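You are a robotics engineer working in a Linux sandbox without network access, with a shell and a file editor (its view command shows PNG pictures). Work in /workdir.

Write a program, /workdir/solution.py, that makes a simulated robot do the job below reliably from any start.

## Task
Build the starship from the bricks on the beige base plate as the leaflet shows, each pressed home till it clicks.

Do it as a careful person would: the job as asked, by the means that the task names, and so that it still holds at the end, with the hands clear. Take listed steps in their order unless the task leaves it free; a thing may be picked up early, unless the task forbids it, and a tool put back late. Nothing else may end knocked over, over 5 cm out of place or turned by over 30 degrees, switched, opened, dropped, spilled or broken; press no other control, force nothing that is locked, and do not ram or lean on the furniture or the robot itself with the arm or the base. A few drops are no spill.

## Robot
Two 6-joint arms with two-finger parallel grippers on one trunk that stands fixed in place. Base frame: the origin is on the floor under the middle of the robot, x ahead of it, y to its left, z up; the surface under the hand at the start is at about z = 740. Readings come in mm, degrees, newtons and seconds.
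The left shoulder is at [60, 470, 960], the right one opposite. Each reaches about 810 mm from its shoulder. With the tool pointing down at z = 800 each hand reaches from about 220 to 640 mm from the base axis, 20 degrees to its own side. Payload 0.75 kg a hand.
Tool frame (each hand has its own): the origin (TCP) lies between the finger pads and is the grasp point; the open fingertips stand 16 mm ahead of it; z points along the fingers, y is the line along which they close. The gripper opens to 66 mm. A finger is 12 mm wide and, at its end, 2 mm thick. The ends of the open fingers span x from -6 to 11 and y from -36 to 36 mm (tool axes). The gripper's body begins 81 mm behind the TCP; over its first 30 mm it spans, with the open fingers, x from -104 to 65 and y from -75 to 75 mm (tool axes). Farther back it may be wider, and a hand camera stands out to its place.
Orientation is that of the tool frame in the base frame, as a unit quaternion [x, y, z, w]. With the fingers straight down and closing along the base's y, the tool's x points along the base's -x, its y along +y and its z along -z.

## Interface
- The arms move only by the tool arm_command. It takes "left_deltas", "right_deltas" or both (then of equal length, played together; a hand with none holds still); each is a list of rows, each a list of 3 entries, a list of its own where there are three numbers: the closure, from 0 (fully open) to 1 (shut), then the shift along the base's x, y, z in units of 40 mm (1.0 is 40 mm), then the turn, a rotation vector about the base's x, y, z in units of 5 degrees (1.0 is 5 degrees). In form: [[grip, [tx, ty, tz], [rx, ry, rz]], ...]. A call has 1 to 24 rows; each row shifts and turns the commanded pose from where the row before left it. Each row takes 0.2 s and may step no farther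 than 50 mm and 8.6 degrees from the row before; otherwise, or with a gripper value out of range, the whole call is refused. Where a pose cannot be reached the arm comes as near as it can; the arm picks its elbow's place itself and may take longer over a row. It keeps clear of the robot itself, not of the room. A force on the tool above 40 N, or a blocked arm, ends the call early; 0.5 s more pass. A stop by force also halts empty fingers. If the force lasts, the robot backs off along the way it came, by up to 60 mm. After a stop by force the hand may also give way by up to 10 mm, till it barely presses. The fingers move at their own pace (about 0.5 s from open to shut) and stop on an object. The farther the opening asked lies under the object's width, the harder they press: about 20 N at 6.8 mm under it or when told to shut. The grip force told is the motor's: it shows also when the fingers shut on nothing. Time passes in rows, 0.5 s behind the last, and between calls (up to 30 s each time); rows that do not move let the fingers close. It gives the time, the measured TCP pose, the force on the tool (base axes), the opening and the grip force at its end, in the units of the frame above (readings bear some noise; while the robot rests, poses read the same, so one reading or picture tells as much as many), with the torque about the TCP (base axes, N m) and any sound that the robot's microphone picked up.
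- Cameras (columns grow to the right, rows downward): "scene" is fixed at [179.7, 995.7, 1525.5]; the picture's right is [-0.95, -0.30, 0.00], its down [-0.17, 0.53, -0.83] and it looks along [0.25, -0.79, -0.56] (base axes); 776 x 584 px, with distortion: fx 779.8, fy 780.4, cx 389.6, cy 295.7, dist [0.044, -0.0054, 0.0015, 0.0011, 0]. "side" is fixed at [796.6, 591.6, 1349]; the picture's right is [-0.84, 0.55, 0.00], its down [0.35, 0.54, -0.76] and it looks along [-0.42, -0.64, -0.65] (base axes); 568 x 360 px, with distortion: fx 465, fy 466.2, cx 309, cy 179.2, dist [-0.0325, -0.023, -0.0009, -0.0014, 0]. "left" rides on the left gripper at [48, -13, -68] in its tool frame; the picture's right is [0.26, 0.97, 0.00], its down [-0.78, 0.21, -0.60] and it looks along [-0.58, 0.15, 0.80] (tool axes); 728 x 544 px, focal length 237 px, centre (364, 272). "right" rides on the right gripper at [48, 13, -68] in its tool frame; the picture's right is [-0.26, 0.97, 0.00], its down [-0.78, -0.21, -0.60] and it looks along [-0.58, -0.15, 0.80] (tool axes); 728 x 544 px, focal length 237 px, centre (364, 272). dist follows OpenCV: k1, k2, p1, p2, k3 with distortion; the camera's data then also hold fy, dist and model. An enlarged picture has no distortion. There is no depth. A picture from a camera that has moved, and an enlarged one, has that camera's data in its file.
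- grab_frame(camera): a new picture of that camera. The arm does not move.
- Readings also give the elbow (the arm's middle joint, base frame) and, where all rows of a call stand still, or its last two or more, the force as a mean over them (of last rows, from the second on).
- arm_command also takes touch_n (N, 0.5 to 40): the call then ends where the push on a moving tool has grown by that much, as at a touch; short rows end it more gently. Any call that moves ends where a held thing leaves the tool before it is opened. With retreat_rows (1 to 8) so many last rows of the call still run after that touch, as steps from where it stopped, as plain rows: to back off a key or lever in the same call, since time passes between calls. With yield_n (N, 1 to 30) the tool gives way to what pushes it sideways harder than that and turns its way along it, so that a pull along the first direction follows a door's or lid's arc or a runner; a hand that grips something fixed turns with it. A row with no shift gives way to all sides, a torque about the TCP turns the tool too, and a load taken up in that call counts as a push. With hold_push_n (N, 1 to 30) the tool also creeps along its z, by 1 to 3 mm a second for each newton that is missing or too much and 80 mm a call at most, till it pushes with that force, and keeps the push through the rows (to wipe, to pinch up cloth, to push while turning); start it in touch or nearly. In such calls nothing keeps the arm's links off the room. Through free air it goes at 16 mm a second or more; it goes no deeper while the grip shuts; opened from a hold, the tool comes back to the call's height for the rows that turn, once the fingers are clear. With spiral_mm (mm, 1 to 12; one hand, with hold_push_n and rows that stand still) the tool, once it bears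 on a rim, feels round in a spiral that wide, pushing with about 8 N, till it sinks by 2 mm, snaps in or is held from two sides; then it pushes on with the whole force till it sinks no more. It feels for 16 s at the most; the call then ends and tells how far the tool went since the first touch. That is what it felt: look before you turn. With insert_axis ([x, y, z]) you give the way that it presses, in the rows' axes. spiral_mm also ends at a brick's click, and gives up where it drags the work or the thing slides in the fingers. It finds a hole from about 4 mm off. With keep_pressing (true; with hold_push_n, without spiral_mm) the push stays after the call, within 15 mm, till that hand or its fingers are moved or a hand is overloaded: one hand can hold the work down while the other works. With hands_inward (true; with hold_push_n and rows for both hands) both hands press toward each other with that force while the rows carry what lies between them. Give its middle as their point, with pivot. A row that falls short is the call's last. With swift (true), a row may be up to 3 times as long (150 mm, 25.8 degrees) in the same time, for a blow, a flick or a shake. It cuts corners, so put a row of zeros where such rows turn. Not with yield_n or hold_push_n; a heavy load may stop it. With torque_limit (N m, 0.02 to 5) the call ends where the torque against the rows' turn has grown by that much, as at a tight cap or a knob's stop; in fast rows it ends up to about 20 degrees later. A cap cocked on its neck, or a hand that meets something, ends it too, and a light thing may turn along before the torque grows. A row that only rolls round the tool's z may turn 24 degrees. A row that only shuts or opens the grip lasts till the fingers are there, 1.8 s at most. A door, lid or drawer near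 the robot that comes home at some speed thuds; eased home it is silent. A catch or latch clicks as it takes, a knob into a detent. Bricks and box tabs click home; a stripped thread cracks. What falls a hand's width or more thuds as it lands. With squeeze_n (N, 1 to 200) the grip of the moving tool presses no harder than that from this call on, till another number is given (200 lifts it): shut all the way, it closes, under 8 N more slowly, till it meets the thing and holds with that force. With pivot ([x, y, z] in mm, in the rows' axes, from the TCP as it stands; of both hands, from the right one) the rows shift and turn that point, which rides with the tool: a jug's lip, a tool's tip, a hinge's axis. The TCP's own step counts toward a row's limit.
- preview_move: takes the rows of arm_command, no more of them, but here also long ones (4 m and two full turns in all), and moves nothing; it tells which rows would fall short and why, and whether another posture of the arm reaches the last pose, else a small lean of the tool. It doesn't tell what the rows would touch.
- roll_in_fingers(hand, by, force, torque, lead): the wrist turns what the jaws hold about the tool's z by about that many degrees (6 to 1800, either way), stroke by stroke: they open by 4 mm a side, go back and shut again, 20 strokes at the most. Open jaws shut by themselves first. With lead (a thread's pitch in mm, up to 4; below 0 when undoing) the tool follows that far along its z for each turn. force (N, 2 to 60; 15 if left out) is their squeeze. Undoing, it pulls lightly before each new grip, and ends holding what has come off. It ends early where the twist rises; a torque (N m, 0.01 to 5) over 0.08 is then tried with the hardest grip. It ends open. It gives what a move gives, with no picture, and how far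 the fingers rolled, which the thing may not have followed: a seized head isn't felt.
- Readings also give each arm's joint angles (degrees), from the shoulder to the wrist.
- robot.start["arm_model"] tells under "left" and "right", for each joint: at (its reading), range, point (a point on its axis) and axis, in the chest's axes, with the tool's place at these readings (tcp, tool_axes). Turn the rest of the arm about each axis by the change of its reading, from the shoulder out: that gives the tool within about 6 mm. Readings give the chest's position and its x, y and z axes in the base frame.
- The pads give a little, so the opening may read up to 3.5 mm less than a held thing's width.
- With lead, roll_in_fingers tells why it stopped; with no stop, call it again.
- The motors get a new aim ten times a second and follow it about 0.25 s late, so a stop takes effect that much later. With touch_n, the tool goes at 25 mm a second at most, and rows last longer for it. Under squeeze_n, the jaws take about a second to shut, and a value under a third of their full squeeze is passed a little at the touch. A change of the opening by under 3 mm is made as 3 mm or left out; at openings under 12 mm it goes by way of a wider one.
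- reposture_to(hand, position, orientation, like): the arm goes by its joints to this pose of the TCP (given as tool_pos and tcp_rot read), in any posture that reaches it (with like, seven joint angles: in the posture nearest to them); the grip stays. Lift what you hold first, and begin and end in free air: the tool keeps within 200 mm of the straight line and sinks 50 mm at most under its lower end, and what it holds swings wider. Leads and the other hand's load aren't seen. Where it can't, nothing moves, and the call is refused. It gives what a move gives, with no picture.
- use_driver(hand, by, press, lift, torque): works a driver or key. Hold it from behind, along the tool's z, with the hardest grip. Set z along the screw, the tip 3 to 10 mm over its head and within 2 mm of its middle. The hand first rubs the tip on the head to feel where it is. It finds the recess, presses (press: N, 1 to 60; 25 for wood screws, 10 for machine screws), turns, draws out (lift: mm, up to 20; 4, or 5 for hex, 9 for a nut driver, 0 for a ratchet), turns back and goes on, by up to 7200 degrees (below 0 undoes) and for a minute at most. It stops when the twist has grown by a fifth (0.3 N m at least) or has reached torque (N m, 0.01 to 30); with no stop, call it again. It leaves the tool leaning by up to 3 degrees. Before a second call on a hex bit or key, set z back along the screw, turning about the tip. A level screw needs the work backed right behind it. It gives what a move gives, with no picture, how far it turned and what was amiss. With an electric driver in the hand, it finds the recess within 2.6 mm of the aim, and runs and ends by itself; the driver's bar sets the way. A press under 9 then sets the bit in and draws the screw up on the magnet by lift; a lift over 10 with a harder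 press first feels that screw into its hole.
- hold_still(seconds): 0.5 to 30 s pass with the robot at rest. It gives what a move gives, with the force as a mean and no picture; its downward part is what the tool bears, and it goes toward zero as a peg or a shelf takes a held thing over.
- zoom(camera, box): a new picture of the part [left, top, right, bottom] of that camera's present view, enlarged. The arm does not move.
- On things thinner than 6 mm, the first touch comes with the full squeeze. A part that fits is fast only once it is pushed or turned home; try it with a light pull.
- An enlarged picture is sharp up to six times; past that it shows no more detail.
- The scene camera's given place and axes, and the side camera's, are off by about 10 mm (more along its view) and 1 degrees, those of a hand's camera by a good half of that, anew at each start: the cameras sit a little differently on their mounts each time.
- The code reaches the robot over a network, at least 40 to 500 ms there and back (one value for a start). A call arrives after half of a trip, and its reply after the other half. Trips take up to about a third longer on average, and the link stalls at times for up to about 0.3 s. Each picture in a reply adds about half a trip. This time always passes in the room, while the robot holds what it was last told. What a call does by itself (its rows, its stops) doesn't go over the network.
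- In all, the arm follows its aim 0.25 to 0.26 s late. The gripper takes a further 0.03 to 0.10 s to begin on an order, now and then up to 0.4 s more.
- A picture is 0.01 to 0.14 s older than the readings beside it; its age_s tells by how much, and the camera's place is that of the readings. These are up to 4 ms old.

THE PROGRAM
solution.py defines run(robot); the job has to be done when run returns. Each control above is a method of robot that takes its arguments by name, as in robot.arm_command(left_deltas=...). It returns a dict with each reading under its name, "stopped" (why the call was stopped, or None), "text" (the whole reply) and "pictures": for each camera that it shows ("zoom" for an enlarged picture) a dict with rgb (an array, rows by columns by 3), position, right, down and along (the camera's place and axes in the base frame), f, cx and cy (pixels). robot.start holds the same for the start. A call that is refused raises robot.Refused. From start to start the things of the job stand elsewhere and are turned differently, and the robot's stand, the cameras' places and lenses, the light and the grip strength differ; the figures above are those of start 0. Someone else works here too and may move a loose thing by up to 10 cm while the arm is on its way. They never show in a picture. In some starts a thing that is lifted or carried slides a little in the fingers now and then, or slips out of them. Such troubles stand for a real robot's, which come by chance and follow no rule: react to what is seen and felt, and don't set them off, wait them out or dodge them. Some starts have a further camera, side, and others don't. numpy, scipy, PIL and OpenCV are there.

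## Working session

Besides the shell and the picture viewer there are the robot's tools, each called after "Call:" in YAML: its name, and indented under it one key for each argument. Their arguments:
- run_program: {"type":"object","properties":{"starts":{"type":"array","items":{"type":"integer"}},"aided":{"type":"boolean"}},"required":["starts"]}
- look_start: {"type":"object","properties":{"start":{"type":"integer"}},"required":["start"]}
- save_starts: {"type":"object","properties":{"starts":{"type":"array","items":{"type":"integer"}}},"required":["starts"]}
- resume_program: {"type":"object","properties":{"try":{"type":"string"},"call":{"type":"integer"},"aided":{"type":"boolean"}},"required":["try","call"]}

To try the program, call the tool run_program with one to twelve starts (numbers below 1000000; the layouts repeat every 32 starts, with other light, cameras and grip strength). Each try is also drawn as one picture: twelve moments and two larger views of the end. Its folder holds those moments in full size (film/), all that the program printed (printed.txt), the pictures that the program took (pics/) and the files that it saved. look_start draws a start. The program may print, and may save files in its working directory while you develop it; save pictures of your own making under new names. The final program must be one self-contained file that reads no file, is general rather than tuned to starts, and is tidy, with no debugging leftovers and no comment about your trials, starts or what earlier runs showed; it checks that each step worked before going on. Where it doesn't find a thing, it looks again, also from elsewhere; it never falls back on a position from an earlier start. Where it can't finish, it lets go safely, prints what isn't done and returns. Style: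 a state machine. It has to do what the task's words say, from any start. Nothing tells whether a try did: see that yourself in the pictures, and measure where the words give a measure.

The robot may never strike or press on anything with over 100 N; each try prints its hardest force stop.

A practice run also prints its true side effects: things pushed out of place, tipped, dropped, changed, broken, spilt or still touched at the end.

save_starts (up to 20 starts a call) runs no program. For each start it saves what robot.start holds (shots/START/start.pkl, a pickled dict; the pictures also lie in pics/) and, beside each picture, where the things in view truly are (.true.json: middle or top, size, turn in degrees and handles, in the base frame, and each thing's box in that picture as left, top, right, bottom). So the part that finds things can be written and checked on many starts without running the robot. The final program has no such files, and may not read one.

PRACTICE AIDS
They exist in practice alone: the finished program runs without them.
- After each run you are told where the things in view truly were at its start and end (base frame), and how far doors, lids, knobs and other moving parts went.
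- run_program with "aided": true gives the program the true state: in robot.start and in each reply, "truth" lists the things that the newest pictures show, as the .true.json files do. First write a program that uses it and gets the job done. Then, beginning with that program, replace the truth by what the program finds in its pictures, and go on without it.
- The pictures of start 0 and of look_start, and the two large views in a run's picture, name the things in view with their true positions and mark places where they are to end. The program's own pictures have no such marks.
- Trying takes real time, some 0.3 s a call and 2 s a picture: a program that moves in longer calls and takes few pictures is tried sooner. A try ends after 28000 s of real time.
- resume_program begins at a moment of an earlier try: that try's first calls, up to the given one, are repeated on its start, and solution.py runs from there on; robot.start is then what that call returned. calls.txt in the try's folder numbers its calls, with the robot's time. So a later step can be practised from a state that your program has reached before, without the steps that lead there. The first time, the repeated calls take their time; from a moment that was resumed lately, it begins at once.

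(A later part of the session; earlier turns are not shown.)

```bash
cd /workdir; cat dev/exp14.py dev/trace.py dev/quick.py dev/pre.py
```

```text
def rel(b):
    R = inverse(b.scene.plate @ b.cell) @ b.arm.tool @ b.held
    return apply(R, PIVOT) - PIVOT, turn_of(R[:3, :3]), (apply(R, b.plan.brick.shape.corners)[:, 2].min() + HEIGHT / 2)
def see(b, tag, wide=False):
    old = b.scene.plate; TAG[0] = tag; ok = b.watch(wide); o, r, low = rel(b); C = (b.scene.plate @ b.cell)
    moved = C[:3, :3].T @ (C[:3, 3] - (old @ b.cell)[:3, 3])
    with np.printoptions(precision=2): log('%-8s' % tag, 'off', o, 'rot', r.round(1), 'low %.2f' % low, 'plate', moved.round(1), TRACK[0][:13], 'Fz', b.arm.reading('force')[2], '' if ok else 'LOST')
    if not ok: raise Lost
    return o, r
class Lost(Exception): pass
Builder.measure_seat = lambda self, where, eye, f=MEASURE_SEAT: (f(self, where, eye), PICS[-1].update(fit=where))
def goal(b, off, lift, rot=(0, 0, 0)):
    P = pose(turn(rot)); P[:3, 3] = PIVOT - P[:3, :3] @ PIVOT
    P[2, 3] -= apply(P, b.plan.brick.shape.corners)[:, 2].min() + HEIGHT / 2
    return b.scene.plate @ b.cell @ shifted(P, [off[0], off[1], STUD_HEIGHT + lift]) @ inverse(b.held)

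PIVOT = BOTTOM.copy()
def drag(b, shift, force, rows=4):
    a = b.arm; point = apply(b.held, PIVOT); R = a.rates_at(point)[:3]; C = (b.scene.plate @ b.cell)[:3, :3]
    s = np.linalg.solve(R[:, [0, 1, 4]], C @ np.r_[shift, 0]) ; s = np.linalg.solve(R[:2][:, [0, 4]], (C @ np.r_[shift, 0])[:2]); want = np.array([s[0], 0, 0, 0, s[1], 0])
    rest = a.joints + a.slack.lead(0) + np.degrees(R.T @ (-Z * force)) / 1000 / STIFFNESS
    if force < 0: rest = a.aim.copy(); rest[[0, 4]] = a.joints[[0, 4]]
    goal_ = rest + want + a.slack.state[:, 1] * np.sign(want); before = a.joints.copy()
    a.play(np.array([rest, *np.linspace(rest, goal_, rows + 1)[1:]]), 1)
    log('      hand', C.T @ R @ (a.joints - before), 'meant', C.T @ R @ want, 'joints', np.round(100 * (a.joints - before)))
def twist(b, amp, yaw):
    a = b.arm; point = apply(b.held, PIVOT); start, aims, base = a.chain.tool(a.aim) @ pose(None, point), [], a.aim
    for angle in (0.8, 1, -0.6, -1, 0.3, 0, 0):
        base = a.chain.solve(nudged(start, np.r_[np.zeros(5), amp * angle + yaw]) @ pose(None, -point), base); aims.append(base)
    a.play(np.array(aims))
def engaged(o, r): return np.linalg.norm(o[:2]) < 0.45 and o[2] < 1.45 and abs(r[2]) < 1.2
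COUNT = [0]
def experiment(b):
    a = b.arm; shape = b.plan.brick.shape; COUNT[0] += 1; c = np.zeros(2); rng = np.random.default_rng(int(b.scene.plate[1, 3] + 999) + COUNT[0])
    log('=====', shape.name, 'heading', round(heading_of(-a.tool[:3, 0])), 'cell', round(heading_of((b.scene.plate @ b.cell)[:3, 0])), 'bearing', round(a.chain.bearing(b.scene.plate[:3, 3])), 'tilt', round(tilt_of(a.tool)))
    if COUNT[0] == 1:
        PIVOT[:] = BOTTOM; C = (b.scene.plate @ b.cell)[:3, :3]; t = (C.T @ turn(Z * (a.chain.bearing(b.scene.plate[:3, 3]) + 90)) @ X)[:2]
        a.glide_through([goal(b, (-3, -3), 8), goal(b, (-3, -3), -2.5)], stride=3.5, learn=False); see(b, 'FLAT')
        for k, f in enumerate((-1, 3, 0)): drag(b, 2.5 * t * (-1) ** k, f); see(b, ' drag%d' % f)
    for trial in range(4):
        s = rng.choice([-1, 1], 2); roll, pitch = [(10, 7), (14, 4), (8, 8)][(COUNT[0] + trial) % 3]; force = (2, 0, 4)[rng.integers(3)]
        PIVOT[:] = BOTTOM + np.r_[s * (shape.high[:2] - 3), 0]; rot = np.array([-roll * s[1], pitch * s[0], 0])
        a.glide(shifted(a.tool, Z * 6), stride=4, pause=0, learn=False); a.glide(goal(b, 1.2 * s + c, 9, rot), pause=1)
        a.glide(goal(b, 1.2 * s + c, -3.5, rot), stride=3, learn=False); log('   signs', s); o, r = see(b, 'TILT', True)
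        c = c - 0.6 * np.clip(o[:2] - 1.2 * s, -3, 3)
        if (o[:2] * s).min() < -0.4 or (o[:2] * s).max() > 3.5: continue
        for k in range(3):
            if np.abs(o[:2]).max() < 0.35 or (o[:2] * s).min() < -0.5: break
            drag(b, -s * (np.maximum(o[:2] * s, 0) + 1.0), force); o, r = see(b, ' drag%d' % force)
        if np.abs(o[:2]).max() > 0.8: continue
        now = a.tool @ b.held; P = apply(now, PIVOT); back = -(now[:3, :3] @ r)
        def at(t):
            R = turn(back * t); return pose(R, P - R @ P - Z * 3.5) @ now @ inverse(b.held)
        a.glide_through([at(t) for t in (0.0, 0.25, 0.5, 0.75, 1)], learn=False); o, r = see(b, ' level')
        if not engaged(o, r) and np.linalg.norm(o[:2]) < 1: twist(b, 3, -r[2]); o, r = see(b, ' twist')
        if engaged(o, r): break
    PIVOT[:] = BOTTOM
    if engaged(o, r):
        log('ENGAGED'); point = apply(b.held, BOTTOM); clicks = a.clicks
        for force in (14, 20, 28):
            a.push(-Z * force, point, pause=0); start, base, aims = a.chain.tool(a.aim) @ pose(None, point), a.aim, []
            for angle in (1.5, 3, 0, -3, -1.5, 0, 0):
                base = a.chain.solve(start @ pose(turn(X * angle)) @ pose(None, -point), base); aims.append(base)
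            a.play(np.array(aims)); see(b, ' rock%d' % force)
            if a.clicks > clicks: break
        a.push(-Z * 3, point); b.scene.built.append(b.plan.part); b.let_go(24); return b.choose if COUNT[0] < 3 else None
    b.let_go(24)
PARTS = [leaflet_part(1, 'white', '2x4', 5, 6, 1), leaflet_part(1, 'white', '2x4', 5, 1, 1), leaflet_part(1, 'white', '2x3', 5, 11, 1)]
LEAFLET += PARTS
def _survey(self):
    self.scene.board = True; self.scene.bricks = truth_bricks(self); self.scene.plate = levelled(self.scene.plate)
    self.scene.plate, self.home = self.planner.lay_out(); return self.choose
def _choose(self):
    part = PARTS[COUNT[0]]; self.tries.clear()
    plans = [self.planner.picking(k, part) for k in self.scene.bricks if k.shape is part.shape and k.colour in ('white', 'red')]
    self.plan = min(plans, key=lambda p: p.cost); return self.inspect if self.plan.cost < 12 else None
Builder.survey, Builder.choose = _survey, _choose
Builder.land = lambda self: experiment(self)
Builder.search = Builder.set_down = lambda self: None
TIME_LIMIT = 420


# ---- development only: logging ----
import pickle, time, traceback
np.set_printoptions(precision=1, suppress=True, linewidth=220)
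LOG = open('log.txt', 'w'); PICS = []; T0 = time.time(); CALLS = [0]; TAG = ['']; B = [None]; STATS = Counter()
STOP_AFTER = 99
def log(*a):
    print('[%d]' % CALLS[0], *a, file=LOG); LOG.flush()
def wrap_(cls, name):
    def deco(f):
        inner = getattr(cls, name)
        def g(self, *a, **k): return f(inner, self, *a, **k)
        g.__name__ = name; setattr(cls, name, g)
    return deco
def bname(b): return '%s %s' % (b.colour, b.shape.name)
def tilt_of(T): return np.degrees(np.arctan2(-T[2, 0], -T[2, 2]))
def scene_state():
    b = B[0]; s = b.scene
    return dict(plate=s.plate, built=[LEAFLET.index(p) for p in s.built], bricks=[(k.colour, k.shape.name, k.pose) for k in s.bricks], held=b.held, cell=b.cell, loaded=b.arm.loaded,
                brick=b.plan and (b.plan.brick.colour, b.plan.brick.shape.name, b.plan.brick.pose))
@wrap_(Arm, 'zoom')
def _(inner, self, box):
    p = inner(self, box); CALLS[0] += 1
    PICS.append(dict(n=CALLS[0], side=self.side, focal=p.focal, centre=p.centre, camera=p.camera, tool=self.tool, opening=self.opening,
                     joints=self.joints.copy(), offsets=self.offsets.copy(), mount=self.mount.copy(), tag=TAG[0], before=scene_state()))
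    return p
@wrap_(Arm, 'note')
def _(inner, self, reply):
    if reply is not self.robot.start: CALLS[0] += 1
    inner(self, reply)
    if reply.get('heard'): log('     HEARD', reply['heard'])
    if reply.get('stopped'): log('     STOPPED', reply['stopped'][:110]); STATS['stop'] += 1
    extra = {k: v for k, v in reply.items() if not k.startswith(('left', 'right', 'chest', 'text', 'time', 'truth', 'pictures', 'arm_model', 'heard', 'stop')) and v}
    if extra: log('     reply', str(extra)[:300])
@wrap_(Arm, 'travel')
def _(inner, self, target, *a):
    r = inner(self, target, *a); m = self.miss(target, TIPS)
    if np.linalg.norm(m[:3]) > 6 or np.linalg.norm(m[3:]) > 3: log('     travel miss', m, 'joints', self.joints.round())
    return r
@wrap_(Arm, 'settle')
def _(inner, self, target, point, *a, **k):
    n = CALLS[0]; r = inner(self, target, point, *a, **k); log('   settle', r, CALLS[0] - n, self.miss(target, point)); return r
@wrap_(Arm, 'push')
def _(inner, self, force, *a, **k):
    r = inner(self, force, *a, **k); log('   push', -force[2], 'F', self.reading('force')); return r
@wrap_(Arm, 'calibrate_camera')
def _(inner, self):
    r = inner(self); log('   camera', r, difference(self.mount, self.told_mount)); return r
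@wrap_(Scene, 'identify')
def _(inner, self, picture, spot, reach, known=None):
    t = time.process_time(); r = inner(self, picture, spot, reach, known)
    PICS[-1].update(spot=spot, reach=reach, found=r and (r.colour, r.shape.name, r.pose))
    log('   id', spot.round(), 'none' if r is None else '%s %.2f %s down %s' % (bname(r), r.share, r.pose[:3, 3] - spot, -r.pose[2, :3]), '%.1fs' % (time.process_time() - t))
    return r
@wrap_(Builder, 'track')
def _(inner, self, picture, guess, wide):
    r = inner(self, picture, guess, wide); f = rate_pose(picture, self.scene.parts(), self.scene.plate)
    PICS[-1].update(plate=self.scene.plate); TRACK[0] = 'pl %.2f %.2f %s' % (f.share, f.outline, difference(self.scene.plate, guess)[[0, 1, 2, 5]]) + (' LOST' * (not r))
    return r
TRACK = ['']
@wrap_(Builder, 'measure_hold')
def _(inner, self, picture, guesses):
    r = inner(self, picture, guesses); PICS[-1].update(fit=self.arm.tool @ self.held); d = difference(self.held, guesses[0])
    if len(guesses) > 1 or not r or np.linalg.norm(d[:3]) > 0.7: log('   hold', r, '%.2f' % self.plan.brick.share, d, 'w', self.arm.opening, self.arm.reading('grip_force'))
    return r
@wrap_(Builder, 'measure_seat')
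def _(inner, self, where, eye):
    inner(self, where, eye); s = self.seat; PICS[-1].update(fit=where); R = turn(-Z * heading_of(-self.arm.tool[:3, 0]))
    log('   seat h %.2f' % s.height, 'ride', (R @ s.riding)[:2], 'mis %.2f yaw %.1f tilt %.1f' % (s.misfit, s.yaw, s.tilt), 'b %.2f' % self.plan.brick.share, TRACK[0], 'Fz', self.arm.reading('force')[2])
@wrap_(Builder, 'find_plate')
def _(inner, self):
    old = self.scene.plate; r = inner(self); log('   find_plate', r is not None, difference(self.scene.plate, old)); return r
@wrap_(Planner, 'setting_down')
def _(inner, self, arm, *a):
    r = inner(self, arm, *a); log('   setting_down %.1f' % r[0], r[1][:3, 3].round(), 'tilt %d heading %d' % (tilt_of(r[1]), heading_of(-r[1][:3, 0]))); return r
def traced(name):
    @wrap_(Builder, name)
    def _(inner, self):
        B[0] = self; TAG[0] = name; STATS[name] += 1; p = self.plan; info = ''
        if name in ('inspect', 'grasp'):
            T = p.brick.pose @ p.askew
            info = '%s for %s at %s: %s cost %.1f%s tilt %d heading %d twist %d opening %d' % (bname(p.brick), p.part and p.part.step, p.brick.pose[:3, 3].round(), p.arm.side, p.cost, '!' * int(p.cramped), tilt_of(T), heading_of(-T[:3, 0]), np.linalg.norm(difference(p.held, p.askew)[3:]), p.opening)
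            if name == 'grasp': info += ' corr %s' % self.correction
        if name == 'approach': info = 'cost %.1f' % self.planner.placing(self.arm, inverse(self.held)[None], p.part)[0][0]
        if name == 'choose':
            info = 'built %d, loose %d' % (len(self.scene.built), len(self.scene.bricks))
            if self.home is not None: info += ' drift %s' % difference(self.scene.plate, self.home)[[0, 1, 5]]
            if len(self.scene.built) >= STOP_AFTER: return self.finish
        if name == 'survey': info = '%s %s' % (self.arms[0].offsets, self.arms[1].offsets)
        if name != 'rub': log(name.upper(), 't=%d' % self.arm.reply['time'], info)
        r = inner(self)
        if name == 'lay_out':
            log('   home', difference(self.home, self.scene.plate), 'cost %.1f' % self.planner.plate_cost(self.home), 'missing', [bname(p) for p in LEAFLET if sum(same_kind(p, b) for b in self.scene.bricks) < sum(same_kind(p, q) for q in LEAFLET)])
            s = self.scene; pickle.dump((s.board, s.rim, s.clutter, s.ground, s.board_corners), open('scene.pkl', 'wb'))
        return r
for name_ in 'calibrate_cameras calibrate_arms survey identify lay_out search choose inspect grasp missed weigh set_down dropped approach land rub press release verify tamp finish'.split(): traced(name_)
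def run(robot):
    b = Builder(robot); B[0] = b
    try: b.run()
    except Exception: log(traceback.format_exc()); print('CRASH', traceback.format_exc()[-300:])
    finally:
        pickle.dump(PICS, open('pics.pkl', 'wb'))
        line = 'built %d t=%d real=%d ' % (len(b.scene.built), b.arm.reply['time'], time.time() - T0) + ' '.join('%s=%d' % (k, STATS[k]) for k in 'grasp missed set_down dropped search land rub press tamp stop'.split())
        log(line); print(line)

# ---- development only: bricks from the truth instead of the survey ----
def truth_bricks(self):
    out = []
    for t in self.robot.start['truth']:
        n = t['name']
        if 'base' in n or t.get('tilt', 0) != 0: continue
        colour = next(c for c in ('dark grey', 'grey', 'white', 'red', 'black', 'blue') if c in n)
        shape = 'round' if 'round' in n else next(s for s, w in (('2x2', 'by-two'), ('2x3', 'by-three'), ('2x4', 'by-four'), ('2x6', 'by-six')) if w in n) + ' slope' * ('slope' in n)
        out.append(Brick(colour, SHAPES[shape], pose(turn(Z * t['yaw']), t['centre'])))
    return out
MEASURE_SEAT = Builder.measure_seat
```

```bash
cd /workdir; cat src/f_chart.py src/g_plan.py
```

```text
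# ---------------------------------------------------------------------------
# The table seen from above
# ---------------------------------------------------------------------------

RIM_WIDTH = 6.0


class Chart:
    """A map of the table, put together from pictures; columns run along x and rows along y."""
    LOW, HIGH, SCALE = np.array([190, -680]), np.array([790, 680]), 1.5

    def __init__(self):
        size = np.int32((self.HIGH - self.LOW) * self.SCALE)[::-1]
        self.rgb = np.zeros((*size, 3), np.float32)
        self.inside, self.edges, self.corners = np.zeros((3, *size), np.float32)

    @classmethod
    def pixel(cls, points):
        return (np.asarray(points)[..., :2] - cls.LOW) * cls.SCALE

    @classmethod
    def place(cls, pixels):
        return np.asarray(pixels) / cls.SCALE + cls.LOW

    def filled(self, points, margin=0.0):
        """The mask of the outline around some points."""
        mask, outline = np.zeros(self.inside.shape, np.uint8), cv2.convexHull(np.int32(self.pixel(points)))
        cv2.polylines(cv2.fillConvexPoly(mask, outline, 1), [outline], True, 1, int(2 * margin * self.SCALE) + 1)
        return mask > 0

    def add(self, picture, middle):
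        """Takes in the colours around a place, how much edge there is, and how much of it turns corners."""
        low, high = (np.clip((middle[:2] + k * np.array([150, 230])) // 2 * 2, self.LOW, self.HIGH) for k in (-1, 1))
        flat = from_above(picture, low, high, BOARD_Z, self.SCALE)
        column, row = np.int32(self.pixel(low))
        part = np.s_[row:row + flat.size[1], column:column + flat.size[0]]
        inside = cv2.distanceTransform(np.pad(flat.free, 1), cv2.DIST_L2, 3)[1:-1, 1:-1]
        gx, gy = flat.slopes()
        xx, xy, yy = (gx * gx).sum(2), (gx * gy).sum(2), (gy * gy).sum(2)
        weight = (inside > 3) * belief(np.sqrt(np.maximum(xx + yy - 6, 0)) / 1.5) / np.maximum(xx + yy, 1e-6)
        xx, xy, yy = (cv2.GaussianBlur(np.float32(v * weight), (0, 0), 5 * self.SCALE) for v in (xx, xy, yy))
        better = inside > self.inside[part]
        self.rgb[part][better], self.edges[part][better] = flat.rgb[better], (xx + yy)[better]
        self.inside[part] = np.maximum(self.inside[part], inside)
        self.corners[part] = np.maximum(self.corners[part], (xx + yy) / 2 - np.hypot((xx - yy) / 2, xy))

    def board(self):
        """The pose and half sizes of the green board; None if it isn't there."""
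        green = np.uint8(is_green(cv2.GaussianBlur(self.rgb, (0, 0), 1.0)))
        outlines = cv2.findContours(cv2.morphologyEx(green, cv2.MORPH_OPEN, disc(9)), cv2.RETR_EXTERNAL,
                                    cv2.CHAIN_APPROX_NONE)[0]
        if not outlines:
            return None
        outline = np.float32(self.place(max(outlines, key=cv2.contourArea)[:, 0]))
        middle, sides, angle = cv2.minAreaRect(outline)

        def misfits(values):
            local = (outline - values[:2]) @ turn(Z * values[2])[:2, :2]
            return (np.abs(local) - values[3:]).max(1)

        values = least_squares(misfits, [*middle, angle, *np.divide(sides, 2) - 1], loss="cauchy").x
        quarters = round(values[2] / 90)
        return (pose(turn(Z * (values[2] - 90 * quarters)), (*values[:2], BOARD_Z)),
                np.roll(values[3:], quarters) + RIM_WIDTH + 0.5)

    def clutter(self, board_corners):
        """The mask of all that is large and neither the board nor bare table."""
        board, seen = self.filled(board_corners, 6), self.inside > 0
        smooth = cv2.GaussianBlur(self.rgb, (0, 0), 2.0)
        brightness = smooth.sum(2) + 1
        hue = smooth / brightness[..., None]
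        around = self.filled(board_corners, 45) & ~board & seen
        bare = ((np.abs(hue - np.median(hue[around], axis=0)).max(2) < 0.045) & (self.edges < 0.15)
                & (brightness > 0.45 * np.median(brightness[around])))
        other = np.uint8(~bare & ~board)[::3, ::3]
        for operation, size in ((cv2.MORPH_CLOSE, 5), (cv2.MORPH_OPEN, 27), (cv2.MORPH_CLOSE, 27), (cv2.MORPH_DILATE, 9)):
            other = cv2.morphologyEx(other, operation, disc(size))
        _, labels, stats, _ = cv2.connectedComponentsWithStats(other)
        large = other & (stats[:, cv2.CC_STAT_AREA] > 2500)[labels]
        return (cv2.resize(large, board.shape[::-1], interpolation=cv2.INTER_NEAREST) > 0) & ~board

    def spots(self, ignored, least):
        """The places where something small seems to lie, the clearest first."""
        response = cv2.GaussianBlur(np.minimum(self.corners, 0.25) * ~ignored, (0, 0), 6.5 * self.SCALE)
        rows, columns = np.nonzero((response == cv2.dilate(response, disc(15 * self.SCALE))) & (response > least))
        order = np.argsort(-response[rows, columns])
        return [np.r_[self.place((columns[k], rows[k])), BOARD_Z + 3] for k in order]


class Relief:
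    """The heights of what stands around a place, to tell where there is room for the hand."""
    RADIUS = 170
    MARGINS, PENALTIES = (0.0, 1.4, 3.4), (30.0, 5.0, 1.5)

    def __init__(self, ground, middle, solids):
        half = int(self.RADIUS * Chart.SCALE)
        column, row = np.int32(Chart.pixel(middle))
        self.corner = np.array([column - half, row - half])
        shift = np.float32([[1, 0, -self.corner[0]], [0, 1, -self.corner[1]]])
        self.heights = cv2.warpAffine(ground, shift, (2 * half, 2 * half), flags=cv2.INTER_NEAREST,
                                      borderMode=cv2.BORDER_REPLICATE)
        for shape, where in solids:
            self.raise_by(shape, where)
        self.widened = [cv2.dilate(self.heights, disc(2 * margin * Chart.SCALE + 1)) for margin in self.MARGINS]

    def raise_by(self, shape, where):
        pixels = Chart.pixel(apply(where, shape.extremes)) - self.corner
        low, high = (np.int32(v).clip(0, len(self.heights)) for v in (pixels.min(0), pixels.max(0) + 2))
        if (high <= low).any():
            return
        grid = Chart.place(np.dstack(np.meshgrid(*map(np.arange, low, high))) + self.corner)
        normals = shape.outer[:, :3] @ where[:3, :3].T
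        beside = grid @ normals[:, :2].T + shape.outer[:, 3] - normals @ where[:3, 3]
        upward = normals[:, 2] > 0.05
        top = (-beside[..., upward] / normals[upward, 2]).min(2)
        within = (beside + top[..., None] * normals[:, 2]).max(2) < 0.2
        part = self.heights[low[1]:high[1], low[0]:high[0]]
        part[within] = np.maximum(part, top)[within]

    def gaps(self, points, heights):
        pixels = np.int32(Chart.pixel(points) - self.corner + 0.5).clip(0, len(heights) - 1)
        return points[..., 2] - heights[pixels[..., 1], pixels[..., 0]]

    def costs(self, tools, openings):
        """For each pose of the tool, how badly the hand fits in; below 20 it touches nothing."""
        local = HAND + np.reshape(openings, (-1, 1, 1)) / 2 * HAND_OPENS[:, None] * Y
        points = local @ tools[:, :3, :3].transpose(0, 2, 1) + tools[:, None, :3, 3]
        needed = np.where(HAND[:, 2] > -30, 0.9, 8.0)
        return sum(penalty * (needed - self.gaps(points, heights)).max(1).clip(0, 1.5)
                   for penalty, heights in zip(self.PENALTIES, self.widened))

    def drop(self, points):
        """How far a body with these points would sink till it rests."""
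        return self.gaps(points, cv2.erode(self.heights, disc(7))).min()


# ---------------------------------------------------------------------------
# The starship, and what is known of the table
# ---------------------------------------------------------------------------


@dataclass(eq=False)
class Part:
    step: int
    colour: str
    shape: Solid
    cell: np.ndarray        # its pose on the plate

    def __str__(self):
        return f"the {self.colour} {self.shape.name} of step {self.step}"


def leaflet_part(step, colour, name, column, row, level, across=False):
    """A part by its first column and row of studs. The nose points toward higher columns."""
    shape = SHAPES[name]
    studs = np.array((2, shape.length) if across else (shape.length, 2))
    middle = (np.array([column, row]) + studs / 2 - PLATE_STUDS / 2) * PITCH
    return Part(step, colour, shape, pose(turn(Z * 90 * across), (*middle, (level - 0.5) * HEIGHT)))


LEAFLET = [leaflet_part(*entry) for entry in (
    (2, "dark grey", "2x4", 2, 6, 1), (2, "dark grey", "2x4", 6, 6, 1),
    (3, "white", "2x3 slope", 10, 6, 1),
    (4, "white", "2x4", 2, 1, 1), (4, "white", "2x4", 2, 11, 1),
    (5, "red", "2x2 slope", 6, 1, 1), (5, "red", "2x2 slope", 6, 11, 1),
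    (6, "grey", "2x6", 4, 1, 2, True), (6, "grey", "2x6", 4, 7, 2, True),
    (7, "white", "2x3", 6, 6, 2), (7, "black", "2x2", 2, 6, 2),
    (8, "white", "2x2 slope", 9, 6, 2),
    (9, "black", "round", 2, 1, 2), (9, "black", "round", 2, 11, 2),
    (10, "red", "2x4", 3, 6, 3),
    (11, "blue", "2x2 slope", 7, 6, 3),
    (12, "red", "2x2 slope", 4, 1, 3), (12, "red", "2x2 slope", 4, 11, 3),
    (13, "white", "2x3 slope", 3, 6, 4),
)]


@dataclass(eq=False)
class Brick:
    """A loose brick."""
    colour: str
    shape: Solid
    pose: np.ndarray
    share: float = 1.0
    moves: int = 0                                  # how often it has been put down
    failed: list = field(default_factory=list)      # tool poses at which a grip on it has failed


def same_kind(a, b):
    return a.shape is b.shape and a.colour == b.colour


def fit_brick(picture, brick, guess, blockers):
    """A known brick's pose near a guess. Dark bricks look a little too small, and so too far away."""
    fit = fit_pose(picture, [(brick.shape, np.eye(4))], guess, [3] * 3 + [4] * 3, [2, 1.2, 0.8, 0.5, 0.4, 0.3], blockers)
    shrink = {"black": 0.006, "dark grey": 0.004}.get(brick.colour, 0.0)
    fit.pose = shifted(fit.pose, shrink * (picture.eye - fit.pose[:3, 3]))
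    return fit


def colour_misfits(picture, shape, where):
    """For each colour of the set, how unlike it the brick at this pose looks (0 to 3)."""
    body, scale = [apply(where, shape.corners)], picture.scale_at(where[:3, 3])
    inner = picture.rgb[picture.covered(body, -1.2 * scale) & (picture.free > 0)].clip(1)
    around = picture.rgb[picture.covered(body, 22 * scale) & ~picture.covered(body, 6 * scale) & (picture.free > 0)]
    if min(len(inner), len(around)) < 20:
        return {part.colour: 0.0 for part in LEAFLET}
    green = is_green(around)
    paper = 1.85 * np.median(around[green, 1]) if green.mean() > 0.4 else np.percentile(around[~green, 1], 60)
    light = np.percentile(inner[:, 1], 60) ** 2 / (210 * max(paper, 1))
    red = np.clip((np.percentile(inner[:, 0] / inner[:, 1], 70) - 1.4) * 4, 0, 3) * (np.median(inner[:, 0]) > 45)
    blue = np.median(inner[:, 2] / inner[:, 0])

    def outside(low, high):
        return red + min(4 * max(low - light, light - high, 0), 1.5)

    return {"red": 3 - red, "white": outside(0.6, 9) + np.clip((blue - 1.12) * 10, 0, 1), "grey": outside(0.15, 1.2),
            "dark grey": outside(0, 0.55), "black": outside(0, 0.5),
            "blue": outside(0.3, 9) + np.clip((1.2 - blue) * 10, 0, 1)}


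class Scene:
    """The board, the plate with what is built on it, and the loose bricks."""

    def __init__(self):
        self.plate, self.built, self.bricks = None, [], []
        self.ground = np.full_like(Chart().inside, BOARD_Z)
        self.board = self.board_corners = self.rim = self.clutter = None

    def take_over(self, chart):
        """Takes the board and the large things around it from a chart. Tells whether the board is there."""
        found = chart.board()
        if found is None:
            return False
        board, half = found
        corners = apply(board, box_corners((*-half, 0), (*half, 0))[::2])
        self.board, self.clutter, self.board_corners = chart.filled(corners), chart.clutter(corners), corners
        self.rim = cv2.morphologyEx(np.uint8(self.board), cv2.MORPH_GRADIENT, disc(3)) > 0
        rows, columns = np.indices(self.board.shape)
        depth = (Chart.place(np.dstack([columns, rows])) - board[:2, 3]) @ board[:2, 0]
        standing = self.clutter & (depth > -half[0])
        rise = 1.45 * cv2.distanceTransform(np.uint8(standing), cv2.DIST_L2, 3) / Chart.SCALE
        rise = np.minimum(rise, np.where(depth > half[0] + 30, 300, 80))
        self.ground = np.float32(np.where(self.board, BOARD_Z, TABLE_Z + rise))
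        return True

    def parts(self, *more):
        """The plate and what is built, as solids with their poses on the plate."""
        return [(PLATE, np.eye(4))] + [(part.shape, part.cell) for part in (*self.built, *more)]

    def solids(self, without=None):
        """All bricks, built or loose, with their poses in the base frame."""
        return ([(part.shape, levelled(self.plate) @ part.cell) for part in self.built]
                + [(brick.shape, brick.pose) for brick in self.bricks if brick is not without])

    def relief(self, middle, without=None):
        return Relief(self.ground, middle, [(PLATE, levelled(self.plate))] + self.solids(without))

    def ceiling(self, points):
        """The height above which a hand passes over everything at these places."""
        tallest = max([apply(where, shape.extremes)[:, 2].max() for shape, where in self.solids()] + [BOARD_Z + 25])
        return np.maximum(sample(self.ground, Chart.pixel(points)), tallest)

    def taken(self):
        """The mask of the chart that the plate and the bricks cover."""
        chart = Chart()
        return np.any([chart.filled(apply(where, shape.corners))
                       for shape, where in [(PLATE, self.plate)] + self.solids()], axis=0)

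    def explains(self, spot):
        """Whether a known brick lies at this spot."""
        return any(brick.shape.contains(apply(inverse(brick.pose), np.r_[spot[:2], brick.pose[2, 3]]), 5.0)
                   for brick in self.bricks)

    def doubts(self, brick):
        """Whether a brick was seen poorly, or there are too many of its kind."""
        needed = sum(same_kind(brick, part) for part in LEAFLET if part not in self.built)
        return brick.share < 0.62 or sum(same_kind(brick, other) for other in self.bricks) > needed

    def on_plate(self, brick):
        return np.abs(apply(inverse(self.plate) @ brick.pose, brick.shape.corners)[:, :2]).max(1).min() < PLATE_HALF - 5

    def neighbours(self, brick):
        return [other for other in self.bricks if other is not brick
                and np.linalg.norm(other.pose[:3, 3] - brick.pose[:3, 3]) < other.shape.high[0] + brick.shape.high[0] + 25]

    def away_from_neighbour(self, part):
        """The direction on the plate away from the built part that a part abuts; zero if there is none."""
        own = apply(part.cell, part.shape.corners)
        for other in self.built:
            corners = apply(other.cell, other.shape.corners)
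            gaps = np.maximum(own.min(0) - corners.max(0), corners.min(0) - own.max(0))
            if gaps[:2].max() < 1 and np.sort(gaps)[1] < -1 and gaps[2] < -1:
< truncated lines 294-307 >
...lf.plate[2, 3] + 6) for middle in middles[1:]]

    def free_spots(self):
        """Places where a brick can be put down, and how much level room (mm) there is around each."""
        free = np.uint8(~(self.taken() | self.clutter | self.rim))
        room = cv2.distanceTransform(free, cv2.DIST_L2, 3)[::18, ::18] / Chart.SCALE
        rows, columns = np.nonzero(room > 20)
        places = np.c_[Chart.place(18 * np.c_[columns, rows]), self.ground[18 * rows, 18 * columns]]
        return places, room[rows, columns]

    def identify(self, picture, spot, reach, known=None):
        """The brick that the picture shows within reach of a spot, or None. 'known' is the one expected there."""
        matcher = Matcher(picture, spot, reach, self.solids(known))
        if known is not None:
            matcher.refine(known.shape, known.pose, (3.0, 1.8, 1.2, 0.8, 0.5, 0.4))
        shape, fit = matcher.identify(SHAPES.values())
        misfits = colour_misfits(matcher.fine, shape, fit.pose)
        kind = max((part for part in LEAFLET if part.shape in matcher.fits),
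                   key=lambda part: matcher.fits[part.shape].score - 8 * misfits[part.colour])
        fit = matcher.fits[kind.shape]
        return Brick(kind.colour, kind.shape, fit.pose, fit.share) if fit.share > 0.55 and fit.score > 6 else None

    def rested(self, brick, eye):
        """The brick's pose, laid flat if it nearly is, and moved along the line of sight till it rests."""
        rotation, place = brick.pose[:3, :3], brick.pose[:3, 3]
        down = rotation @ nearest_down(brick.shape, -rotation[2])
        if angle_between(down, -Z) < 10:
            rotation = turn_onto(down, -Z) @ rotation
        drop = self.relief(place).drop(apply(pose(rotation, place), brick.shape.outline))
        sight = place - eye
        return pose(rotation, place - sight * drop / sight[2] * (abs(drop) < 0.03 * np.linalg.norm(sight) + 1))

    def fallen(self, brick):
        """The pose in which a brick that is let go just above a level surface comes to rest."""
        rotation, place = brick.pose[:3, :3], brick.pose[:3, 3]
        rotation = turn_onto(rotation @ nearest_down(brick.shape, roll_out(brick.shape, -rotation[2])), -Z) @ rotation
        return pose(rotation, place - Z * self.relief(place).drop(apply(pose(rotation, place), brick.shape.outline)))


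# ---------------------------------------------------------------------------
# Choosing grips, and places to put a brick down. All choices are rated by costs.
# ---------------------------------------------------------------------------

TILTS = np.arange(-35, 51, 5)
GRIP_HEIGHT = 3.8           # of the fingertips above the bottom of a brick that is to be pressed on
RELEASE_OPENING = 24.0
SET_DOWN, FLIP, TOUCHING, HOPELESS = 7.0, 14.0, 20.0, 100.0


def tips_pose(tilt):
    """The tool at heading 0, with the lowest corner of its tips at z = 0 and the pads' hold over the origin."""
    rotation = tool_rotation(0, tilt)
    tips = np.array([[x, 0, TIP] for x in TIP_X]) @ rotation.T
    return pose(rotation, [0.09 * tilt - tips[:, 0].mean(), 0, -tips[:, 2].min()])


TIPS_POSES = np.array([tips_pose(tilt) for tilt in TILTS])


def tilt_cost(tools):
    tilt = np.degrees(np.arccos((-tools[..., 2, 2]).clip(-1, 1)))
    return 0.04 * tilt + 0.0013 * tilt ** 2


def yawed(angles):
    return np.array([pose(turn(Z * angle)) for angle in angles])


def closing_axes(shape, down):
    """The axes along which a resting brick can be taken, each with its cost."""
    if shape.form == "round" and abs(down[2]) > 0.9:
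        return [(turn(Z * angle) @ Y, 0.0) for angle in range(0, 180, 15)]
    if shape.form == "round":
        return [(unit(np.cross(down, Z)), 0.0), (Z, 2.0)]
    axes = [(Y, 0.0), (Z, 2.0)] + [(X, float(shape.length > 2))] * (shape.form == "box")
    return [(axis, cost) for axis, cost in axes if abs(axis @ down) < 0.1]


@functools.lru_cache(64)
def grips_on(shape, down):
    """Ways to take a resting brick: the tool's pose in the brick's frame once it is held, the same while
    the open fingers come down (they may stand askew, and then turn the brick), the opening and a cost."""
    down, rows = np.array(down), []
    for (axis, cost), sign in itertools.product(closing_axes(shape, down), (1, -1)):
        frame = np.c_[np.cross(down, sign * axis), sign * axis, -down]
        low, high = (shape.extremes @ frame).min(0), (shape.extremes @ frame).max(0)
        middle = (np.r_[shape.studs.mean(0), 0] if axis is Z else shape.middle) @ frame
        base = pose(frame, frame @ (middle[0], (low[1] + high[1]) / 2, low[2]))
        heights = (2.2, GRIP_HEIGHT) if high[2] - low[2] < 13 else ((high[2] - low[2]) / 2 - 3.5,)
        offsets = [d for d in (0, 2, -2, 4.5, -4.5, 9, -9) if abs(d) < (high[0] - low[0]) / 2 - 3.5]
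        twists = (0,) if shape.form == "round" or high[1] - low[1] > 20 else (0, 15, -15, 30, -30, 45, -45)
        for height, offset, twist in itertools.product(heights, offsets, twists):
            held, askew = (base @ pose(turn(Z * angle), (offset, 0, height)) @ TIPS_POSES for angle in (0, twist))
            opening = (high[1] - low[1]) / np.cos(np.radians(twist)) + 10 * np.tan(np.radians(abs(twist))) + 9
            extra = cost + 0.15 * abs(offset) + 0.14 * abs(twist) + 0.004 * twist ** 2 + (height < 3)
            rows.append((held, askew, np.full(len(TILTS), opening), np.full(len(TILTS), extra)))
    return [np.concatenate(column) for column in zip(*rows)]


def flips_left(shape, downs):
    """How many times a brick that rests this way has to be turned over till it stands upright."""
    x, y, z = np.moveaxis(downs, -1, 0)
    if shape.form == "slope":
        return np.select([z < -0.9, x < -0.9, (x > 0.3) & (np.abs(y) < 0.5)], [0, 1, 1.4], 2)
    return np.select([z < -0.9, z < 0.5], [0, 1 + 0.1 * (shape.length - 2) * np.abs(x)], 2)


def tipping(shape, grips):
    """For grips (rotations) and each of the TILTS at which the brick may be let go: the flips that are left,
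    and the cost of that with the fall that the brick takes."""
    tilts = np.arange(TILTS[0] - 10, TILTS[-1] + 11, 5)
    downs = np.einsum("gij,tj->gti", grips, [tool_rotation(0, tilt).T @ -Z for tilt in tilts])
    rested = roll_out(shape, downs)
    flips = flips_left(shape, rested)
    risk = np.lib.stride_tricks.sliding_window_view(flips, 5, axis=1) @ [0.15, 0.25, 0.2, 0.25, 0.15]
    fall = np.degrees(np.arccos(dot(downs, rested).clip(-1, 1)))[:, 2:-2]
    return flips[:, 2:-2], FLIP * np.maximum(risk, flips[:, 2:-2]) + 0.1 * np.maximum(fall - 3, 0)


def with_room(costs, relief, tools, openings, keep):
    """The costs with what the hand's want of room adds; all but the best few are dropped."""
    chosen = np.argsort(costs)[:keep]
    chosen = chosen[costs[chosen] < HOPELESS]
    result = np.full(len(costs), np.inf)
    if len(chosen):
        result[chosen] = costs[chosen] + relief.costs(tools[chosen], np.broadcast_to(openings, len(costs))[chosen])
    return result


@dataclass
class Plan:
    """How a brick is taken, and for which part (None if it is only in the way)."""
    arm: Arm
    brick: Brick
    part: Part
    held: np.ndarray
    askew: np.ndarray
    opening: float
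    cost: float
    cramped: bool


class Planner:
    def __init__(self, scene, arms):
        self.scene, self.arms = scene, arms

    def plate_cost(self, plate):
        """How awkward the parts that are still to come are to reach with the plate at this pose."""
        cells = np.array([plate @ shifted(part.cell, Z * (GRIP_HEIGHT - HEIGHT / 2))
                          for part in LEAFLET if part not in self.scene.built])
        tools = cells[:, None] @ (yawed((0, 180))[:, None] @ TIPS_POSES[TILTS <= 45]).reshape(-1, 4, 4)
        costs = np.min([arm.chain.strain(tools) for arm in self.arms], axis=0) + 3 * tilt_cost(tools)
        return (costs.min(1).clip(max=TOUCHING) ** 2).mean() ** 0.5

    def lay_out(self):
        """The best of the plate's four turns, and a pose close to that where the arms reach all parts well."""
        start, options = levelled(self.scene.plate), []
        relief = Relief(self.scene.ground, start[:3, 3], self.scene.solids())
        rim = PLATE.points[~PLATE.detail] * (1.05, 1.05, 0)
        shifts = [np.zeros(3)] + [turn(Z * direction) @ X * length for direction in range(0, 360, 45) for length in (12, 24)]
        for shift, yaw in itertools.product(shifts, (0, 8, -8, 15, -15)):
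            moved = nudged(start, np.r_[shift, 0, 0, yaw])
            in_the_way = np.abs(relief.gaps(apply(moved, rim), relief.heights) - PLATE_THICKNESS).max() > 2
            effort = 0.04 * np.linalg.norm(shift) + 0.06 * abs(yaw) + (0.7 + 3 * in_the_way) * bool(yaw or shift.any())
            options += [(self.plate_cost(moved @ quarter) + effort, start @ quarter, moved @ quarter)
                        for quarter in yawed((0, 90, 180, 270))]
        return min(options, key=lambda option: option[0])[1:]

    def placing(self, arm, grips, part):
        """For each grip, the cost of pressing the part on with it, and the brick's pose on the plate."""
        shape, plate = part.shape, levelled(self.scene.plate)
        tips = grips[:, :3] @ np.array([[x, 0, TIP, 1] for x in TIP_X]).T
        tilt = np.degrees(np.arctan2(-grips[:, 2, 0], -grips[:, 2, 2]))
        hold = tips.mean(2) + 0.09 * tilt[:, None] * np.cross(Z, grips[:, :3, 1]) - shape.middle
        quality = (np.square(tips[:, 2].min(1) + HEIGHT / 2 - GRIP_HEIGHT) + 0.15 * dot(hold[:, :2], hold[:, :2])
                   + np.square(grips[:, 2, 1] / 0.05) + np.square(grips[:, 0, 1] / 0.05) * (shape.symmetry < 4))
        cells = part.cell @ yawed(range(0, 360, 360 // shape.symmetry))
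        tools = (plate @ cells[:, None] @ grips).reshape(-1, 4, 4)
        costs = np.tile(quality, len(cells)) + arm.chain.strain(tools) + 3 * tilt_cost(tools)
        costs = with_room(costs, self.scene.relief(tools[0, :3, 3]), tools, RELEASE_OPENING, 500).reshape(len(cells), -1)
        return costs.min(0), cells[costs.argmin(0)]

    def picking(self, brick, part, at_hand=None):
        """The best way to take a brick: to press it on at once, or to put it down in a better attitude."""
        shape = brick.shape
        held, askew, openings, extra = grips_on(shape, tuple(nearest_down(shape, -brick.pose[2, :3]).round(6)))
        tools, relief = brick.pose @ askew, self.scene.relief(brick.pose[:3, 3], brick)
        distinct, index = np.unique(held.round(4), axis=0, return_inverse=True)
        rotations, which = np.unique(distinct[:, :3, :3], axis=0, return_inverse=True)
        set_down = SET_DOWN + 4 * brick.moves + (tipping(shape, rotations)[1] + tilt_cost(TIPS_POSES)).min(1)[which.ravel()]
        for failed in brick.failed:
            extra = extra + 8 * np.exp(4 * (dot(tools[:, :3, :3], failed[:3, :3]).sum(1) - 3))
        if at_hand is not None:
            extra = extra + 2 * np.minimum(3 - dot(tools[:, :3, :3], at_hand.tool[:3, :3]).sum(1), 0.3) ** 0.5
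        plans = []
        for arm in self.arms:
            after = set_down
            if part is not None:
                after = np.minimum(set_down + self.least_placing(part), self.placing(arm, distinct, part)[0])
            costs = extra + after[index.ravel()] + arm.chain.strain(tools) + tilt_cost(tools) + (at_hand not in (None, arm))
            with_hand = with_room(costs, relief, tools, openings, 1200)
            k = with_hand.argmin()
            plans.append(Plan(arm, brick, part, held[k], askew[k], openings[k], with_hand[k],
                              with_hand[k] > costs[k] + TOUCHING))
        return min(plans, key=lambda plan: plan.cost)

    def good_grips(self, part):
        """For each arm, the best few grips with which it can press a part on, and their costs."""
        grips = np.unique(grips_on(part.shape, (0, 0, -1))[0].round(4), axis=0)
        for arm in self.arms:
            costs = self.placing(arm, grips, part)[0]
            order = np.argsort(costs)
            best = order[np.unique(grips[order, :3, :3].round(2), axis=0, return_index=True)[1]]
            best = best[costs[best] < min(costs.min() + 6, HOPELESS)]
            if len(best):
                yield arm, grips[best], costs[best]

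    def least_placing(self, part):
        return min([costs.min() for _, _, costs in self.good_grips(part)], default=HOPELESS / 2)

    def outlook(self, part, places, yaws):
        """The cost of taking an upright brick from these places, at these yaws, and pressing it on."""
        result = np.full((len(places), len(yaws)), HOPELESS / 2)
        for arm, grips, costs in self.good_grips(part):
            tools = np.tile(yawed(yaws)[:, None] @ grips, (len(places), 1, 1, 1, 1))
            tools[..., :3, 3] += places[:, None, None] + Z * HEIGHT / 2
            result = np.minimum(result, (costs + arm.chain.strain(tools) + tilt_cost(tools)).min(2))
        return result

    def setting_down(self, arm, brick, held, part):
        """The best way to put down a brick that sits in the hand like this: its cost and the tool's pose."""
        shape, yaws = brick.shape, np.arange(0, 360, 15)
        places, room = self.scene.free_spots()
        costs = (0.15 * np.maximum(shape.high[0] + 28 - room, 0) + 1000 * (room < shape.high[0] + 8)
                 + 0.004 * np.linalg.norm(places - arm.tool[:3, 3], axis=1) + 1.5 * (places[:, 2] < BOARD_Z)
                 + 0.006 * np.abs(places[:, 1]) + 1000 * (np.linalg.norm(places - arm.chain.shoulder, axis=1) > 720))
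        chosen = np.argsort(costs)[:200]
        places, costs = places[chosen], costs[chosen]
        flips, tip_costs = (column[0] for column in tipping(shape, inverse(held)[None, :3, :3]))
        outlook = np.zeros((len(places), len(yaws))) if part is None else self.outlook(part, places, yaws)
        tools, totals = [], []
        for k in np.argsort(tip_costs + tilt_cost(TIPS_POSES))[:4]:
            level = pose(tool_rotation(0, TILTS[k]))
            lowest = min(apply(level @ held, shape.extremes)[:, 2].min(), apply(level, HAND)[:, 2].min() - 1.2)
            tool = np.tile(yawed(yaws) @ shifted(level, -np.r_[(level @ held)[:2, 3], lowest]), (len(places), 1, 1, 1))
            tool[..., :3, 3] += places[:, None]
            rotation = (level @ held)[:3, :3]
            yaw = heading_of((turn_onto(rotation[:, 2], Z) @ rotation)[:, 0])
            later = outlook.min(1, keepdims=True) if flips[k] else np.roll(outlook, -round(yaw / 15), axis=1)
            tools.append(tool.reshape(-1, 4, 4))
            totals.append((costs[:, None] + later + tip_costs[k] + arm.chain.strain(tool) + tilt_cost(tool)).ravel())
        tools, totals = np.concatenate(tools), np.concatenate(totals)
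        best = np.argsort(totals)[:30]
        totals = [totals[k] + self.scene.relief(tools[k, :3, 3]).costs(tools[k, None], arm.opening + 12)[0] for k in best]
        return SET_DOWN + 4 * brick.moves + min(totals), tools[best[np.argmin(totals)]]
```

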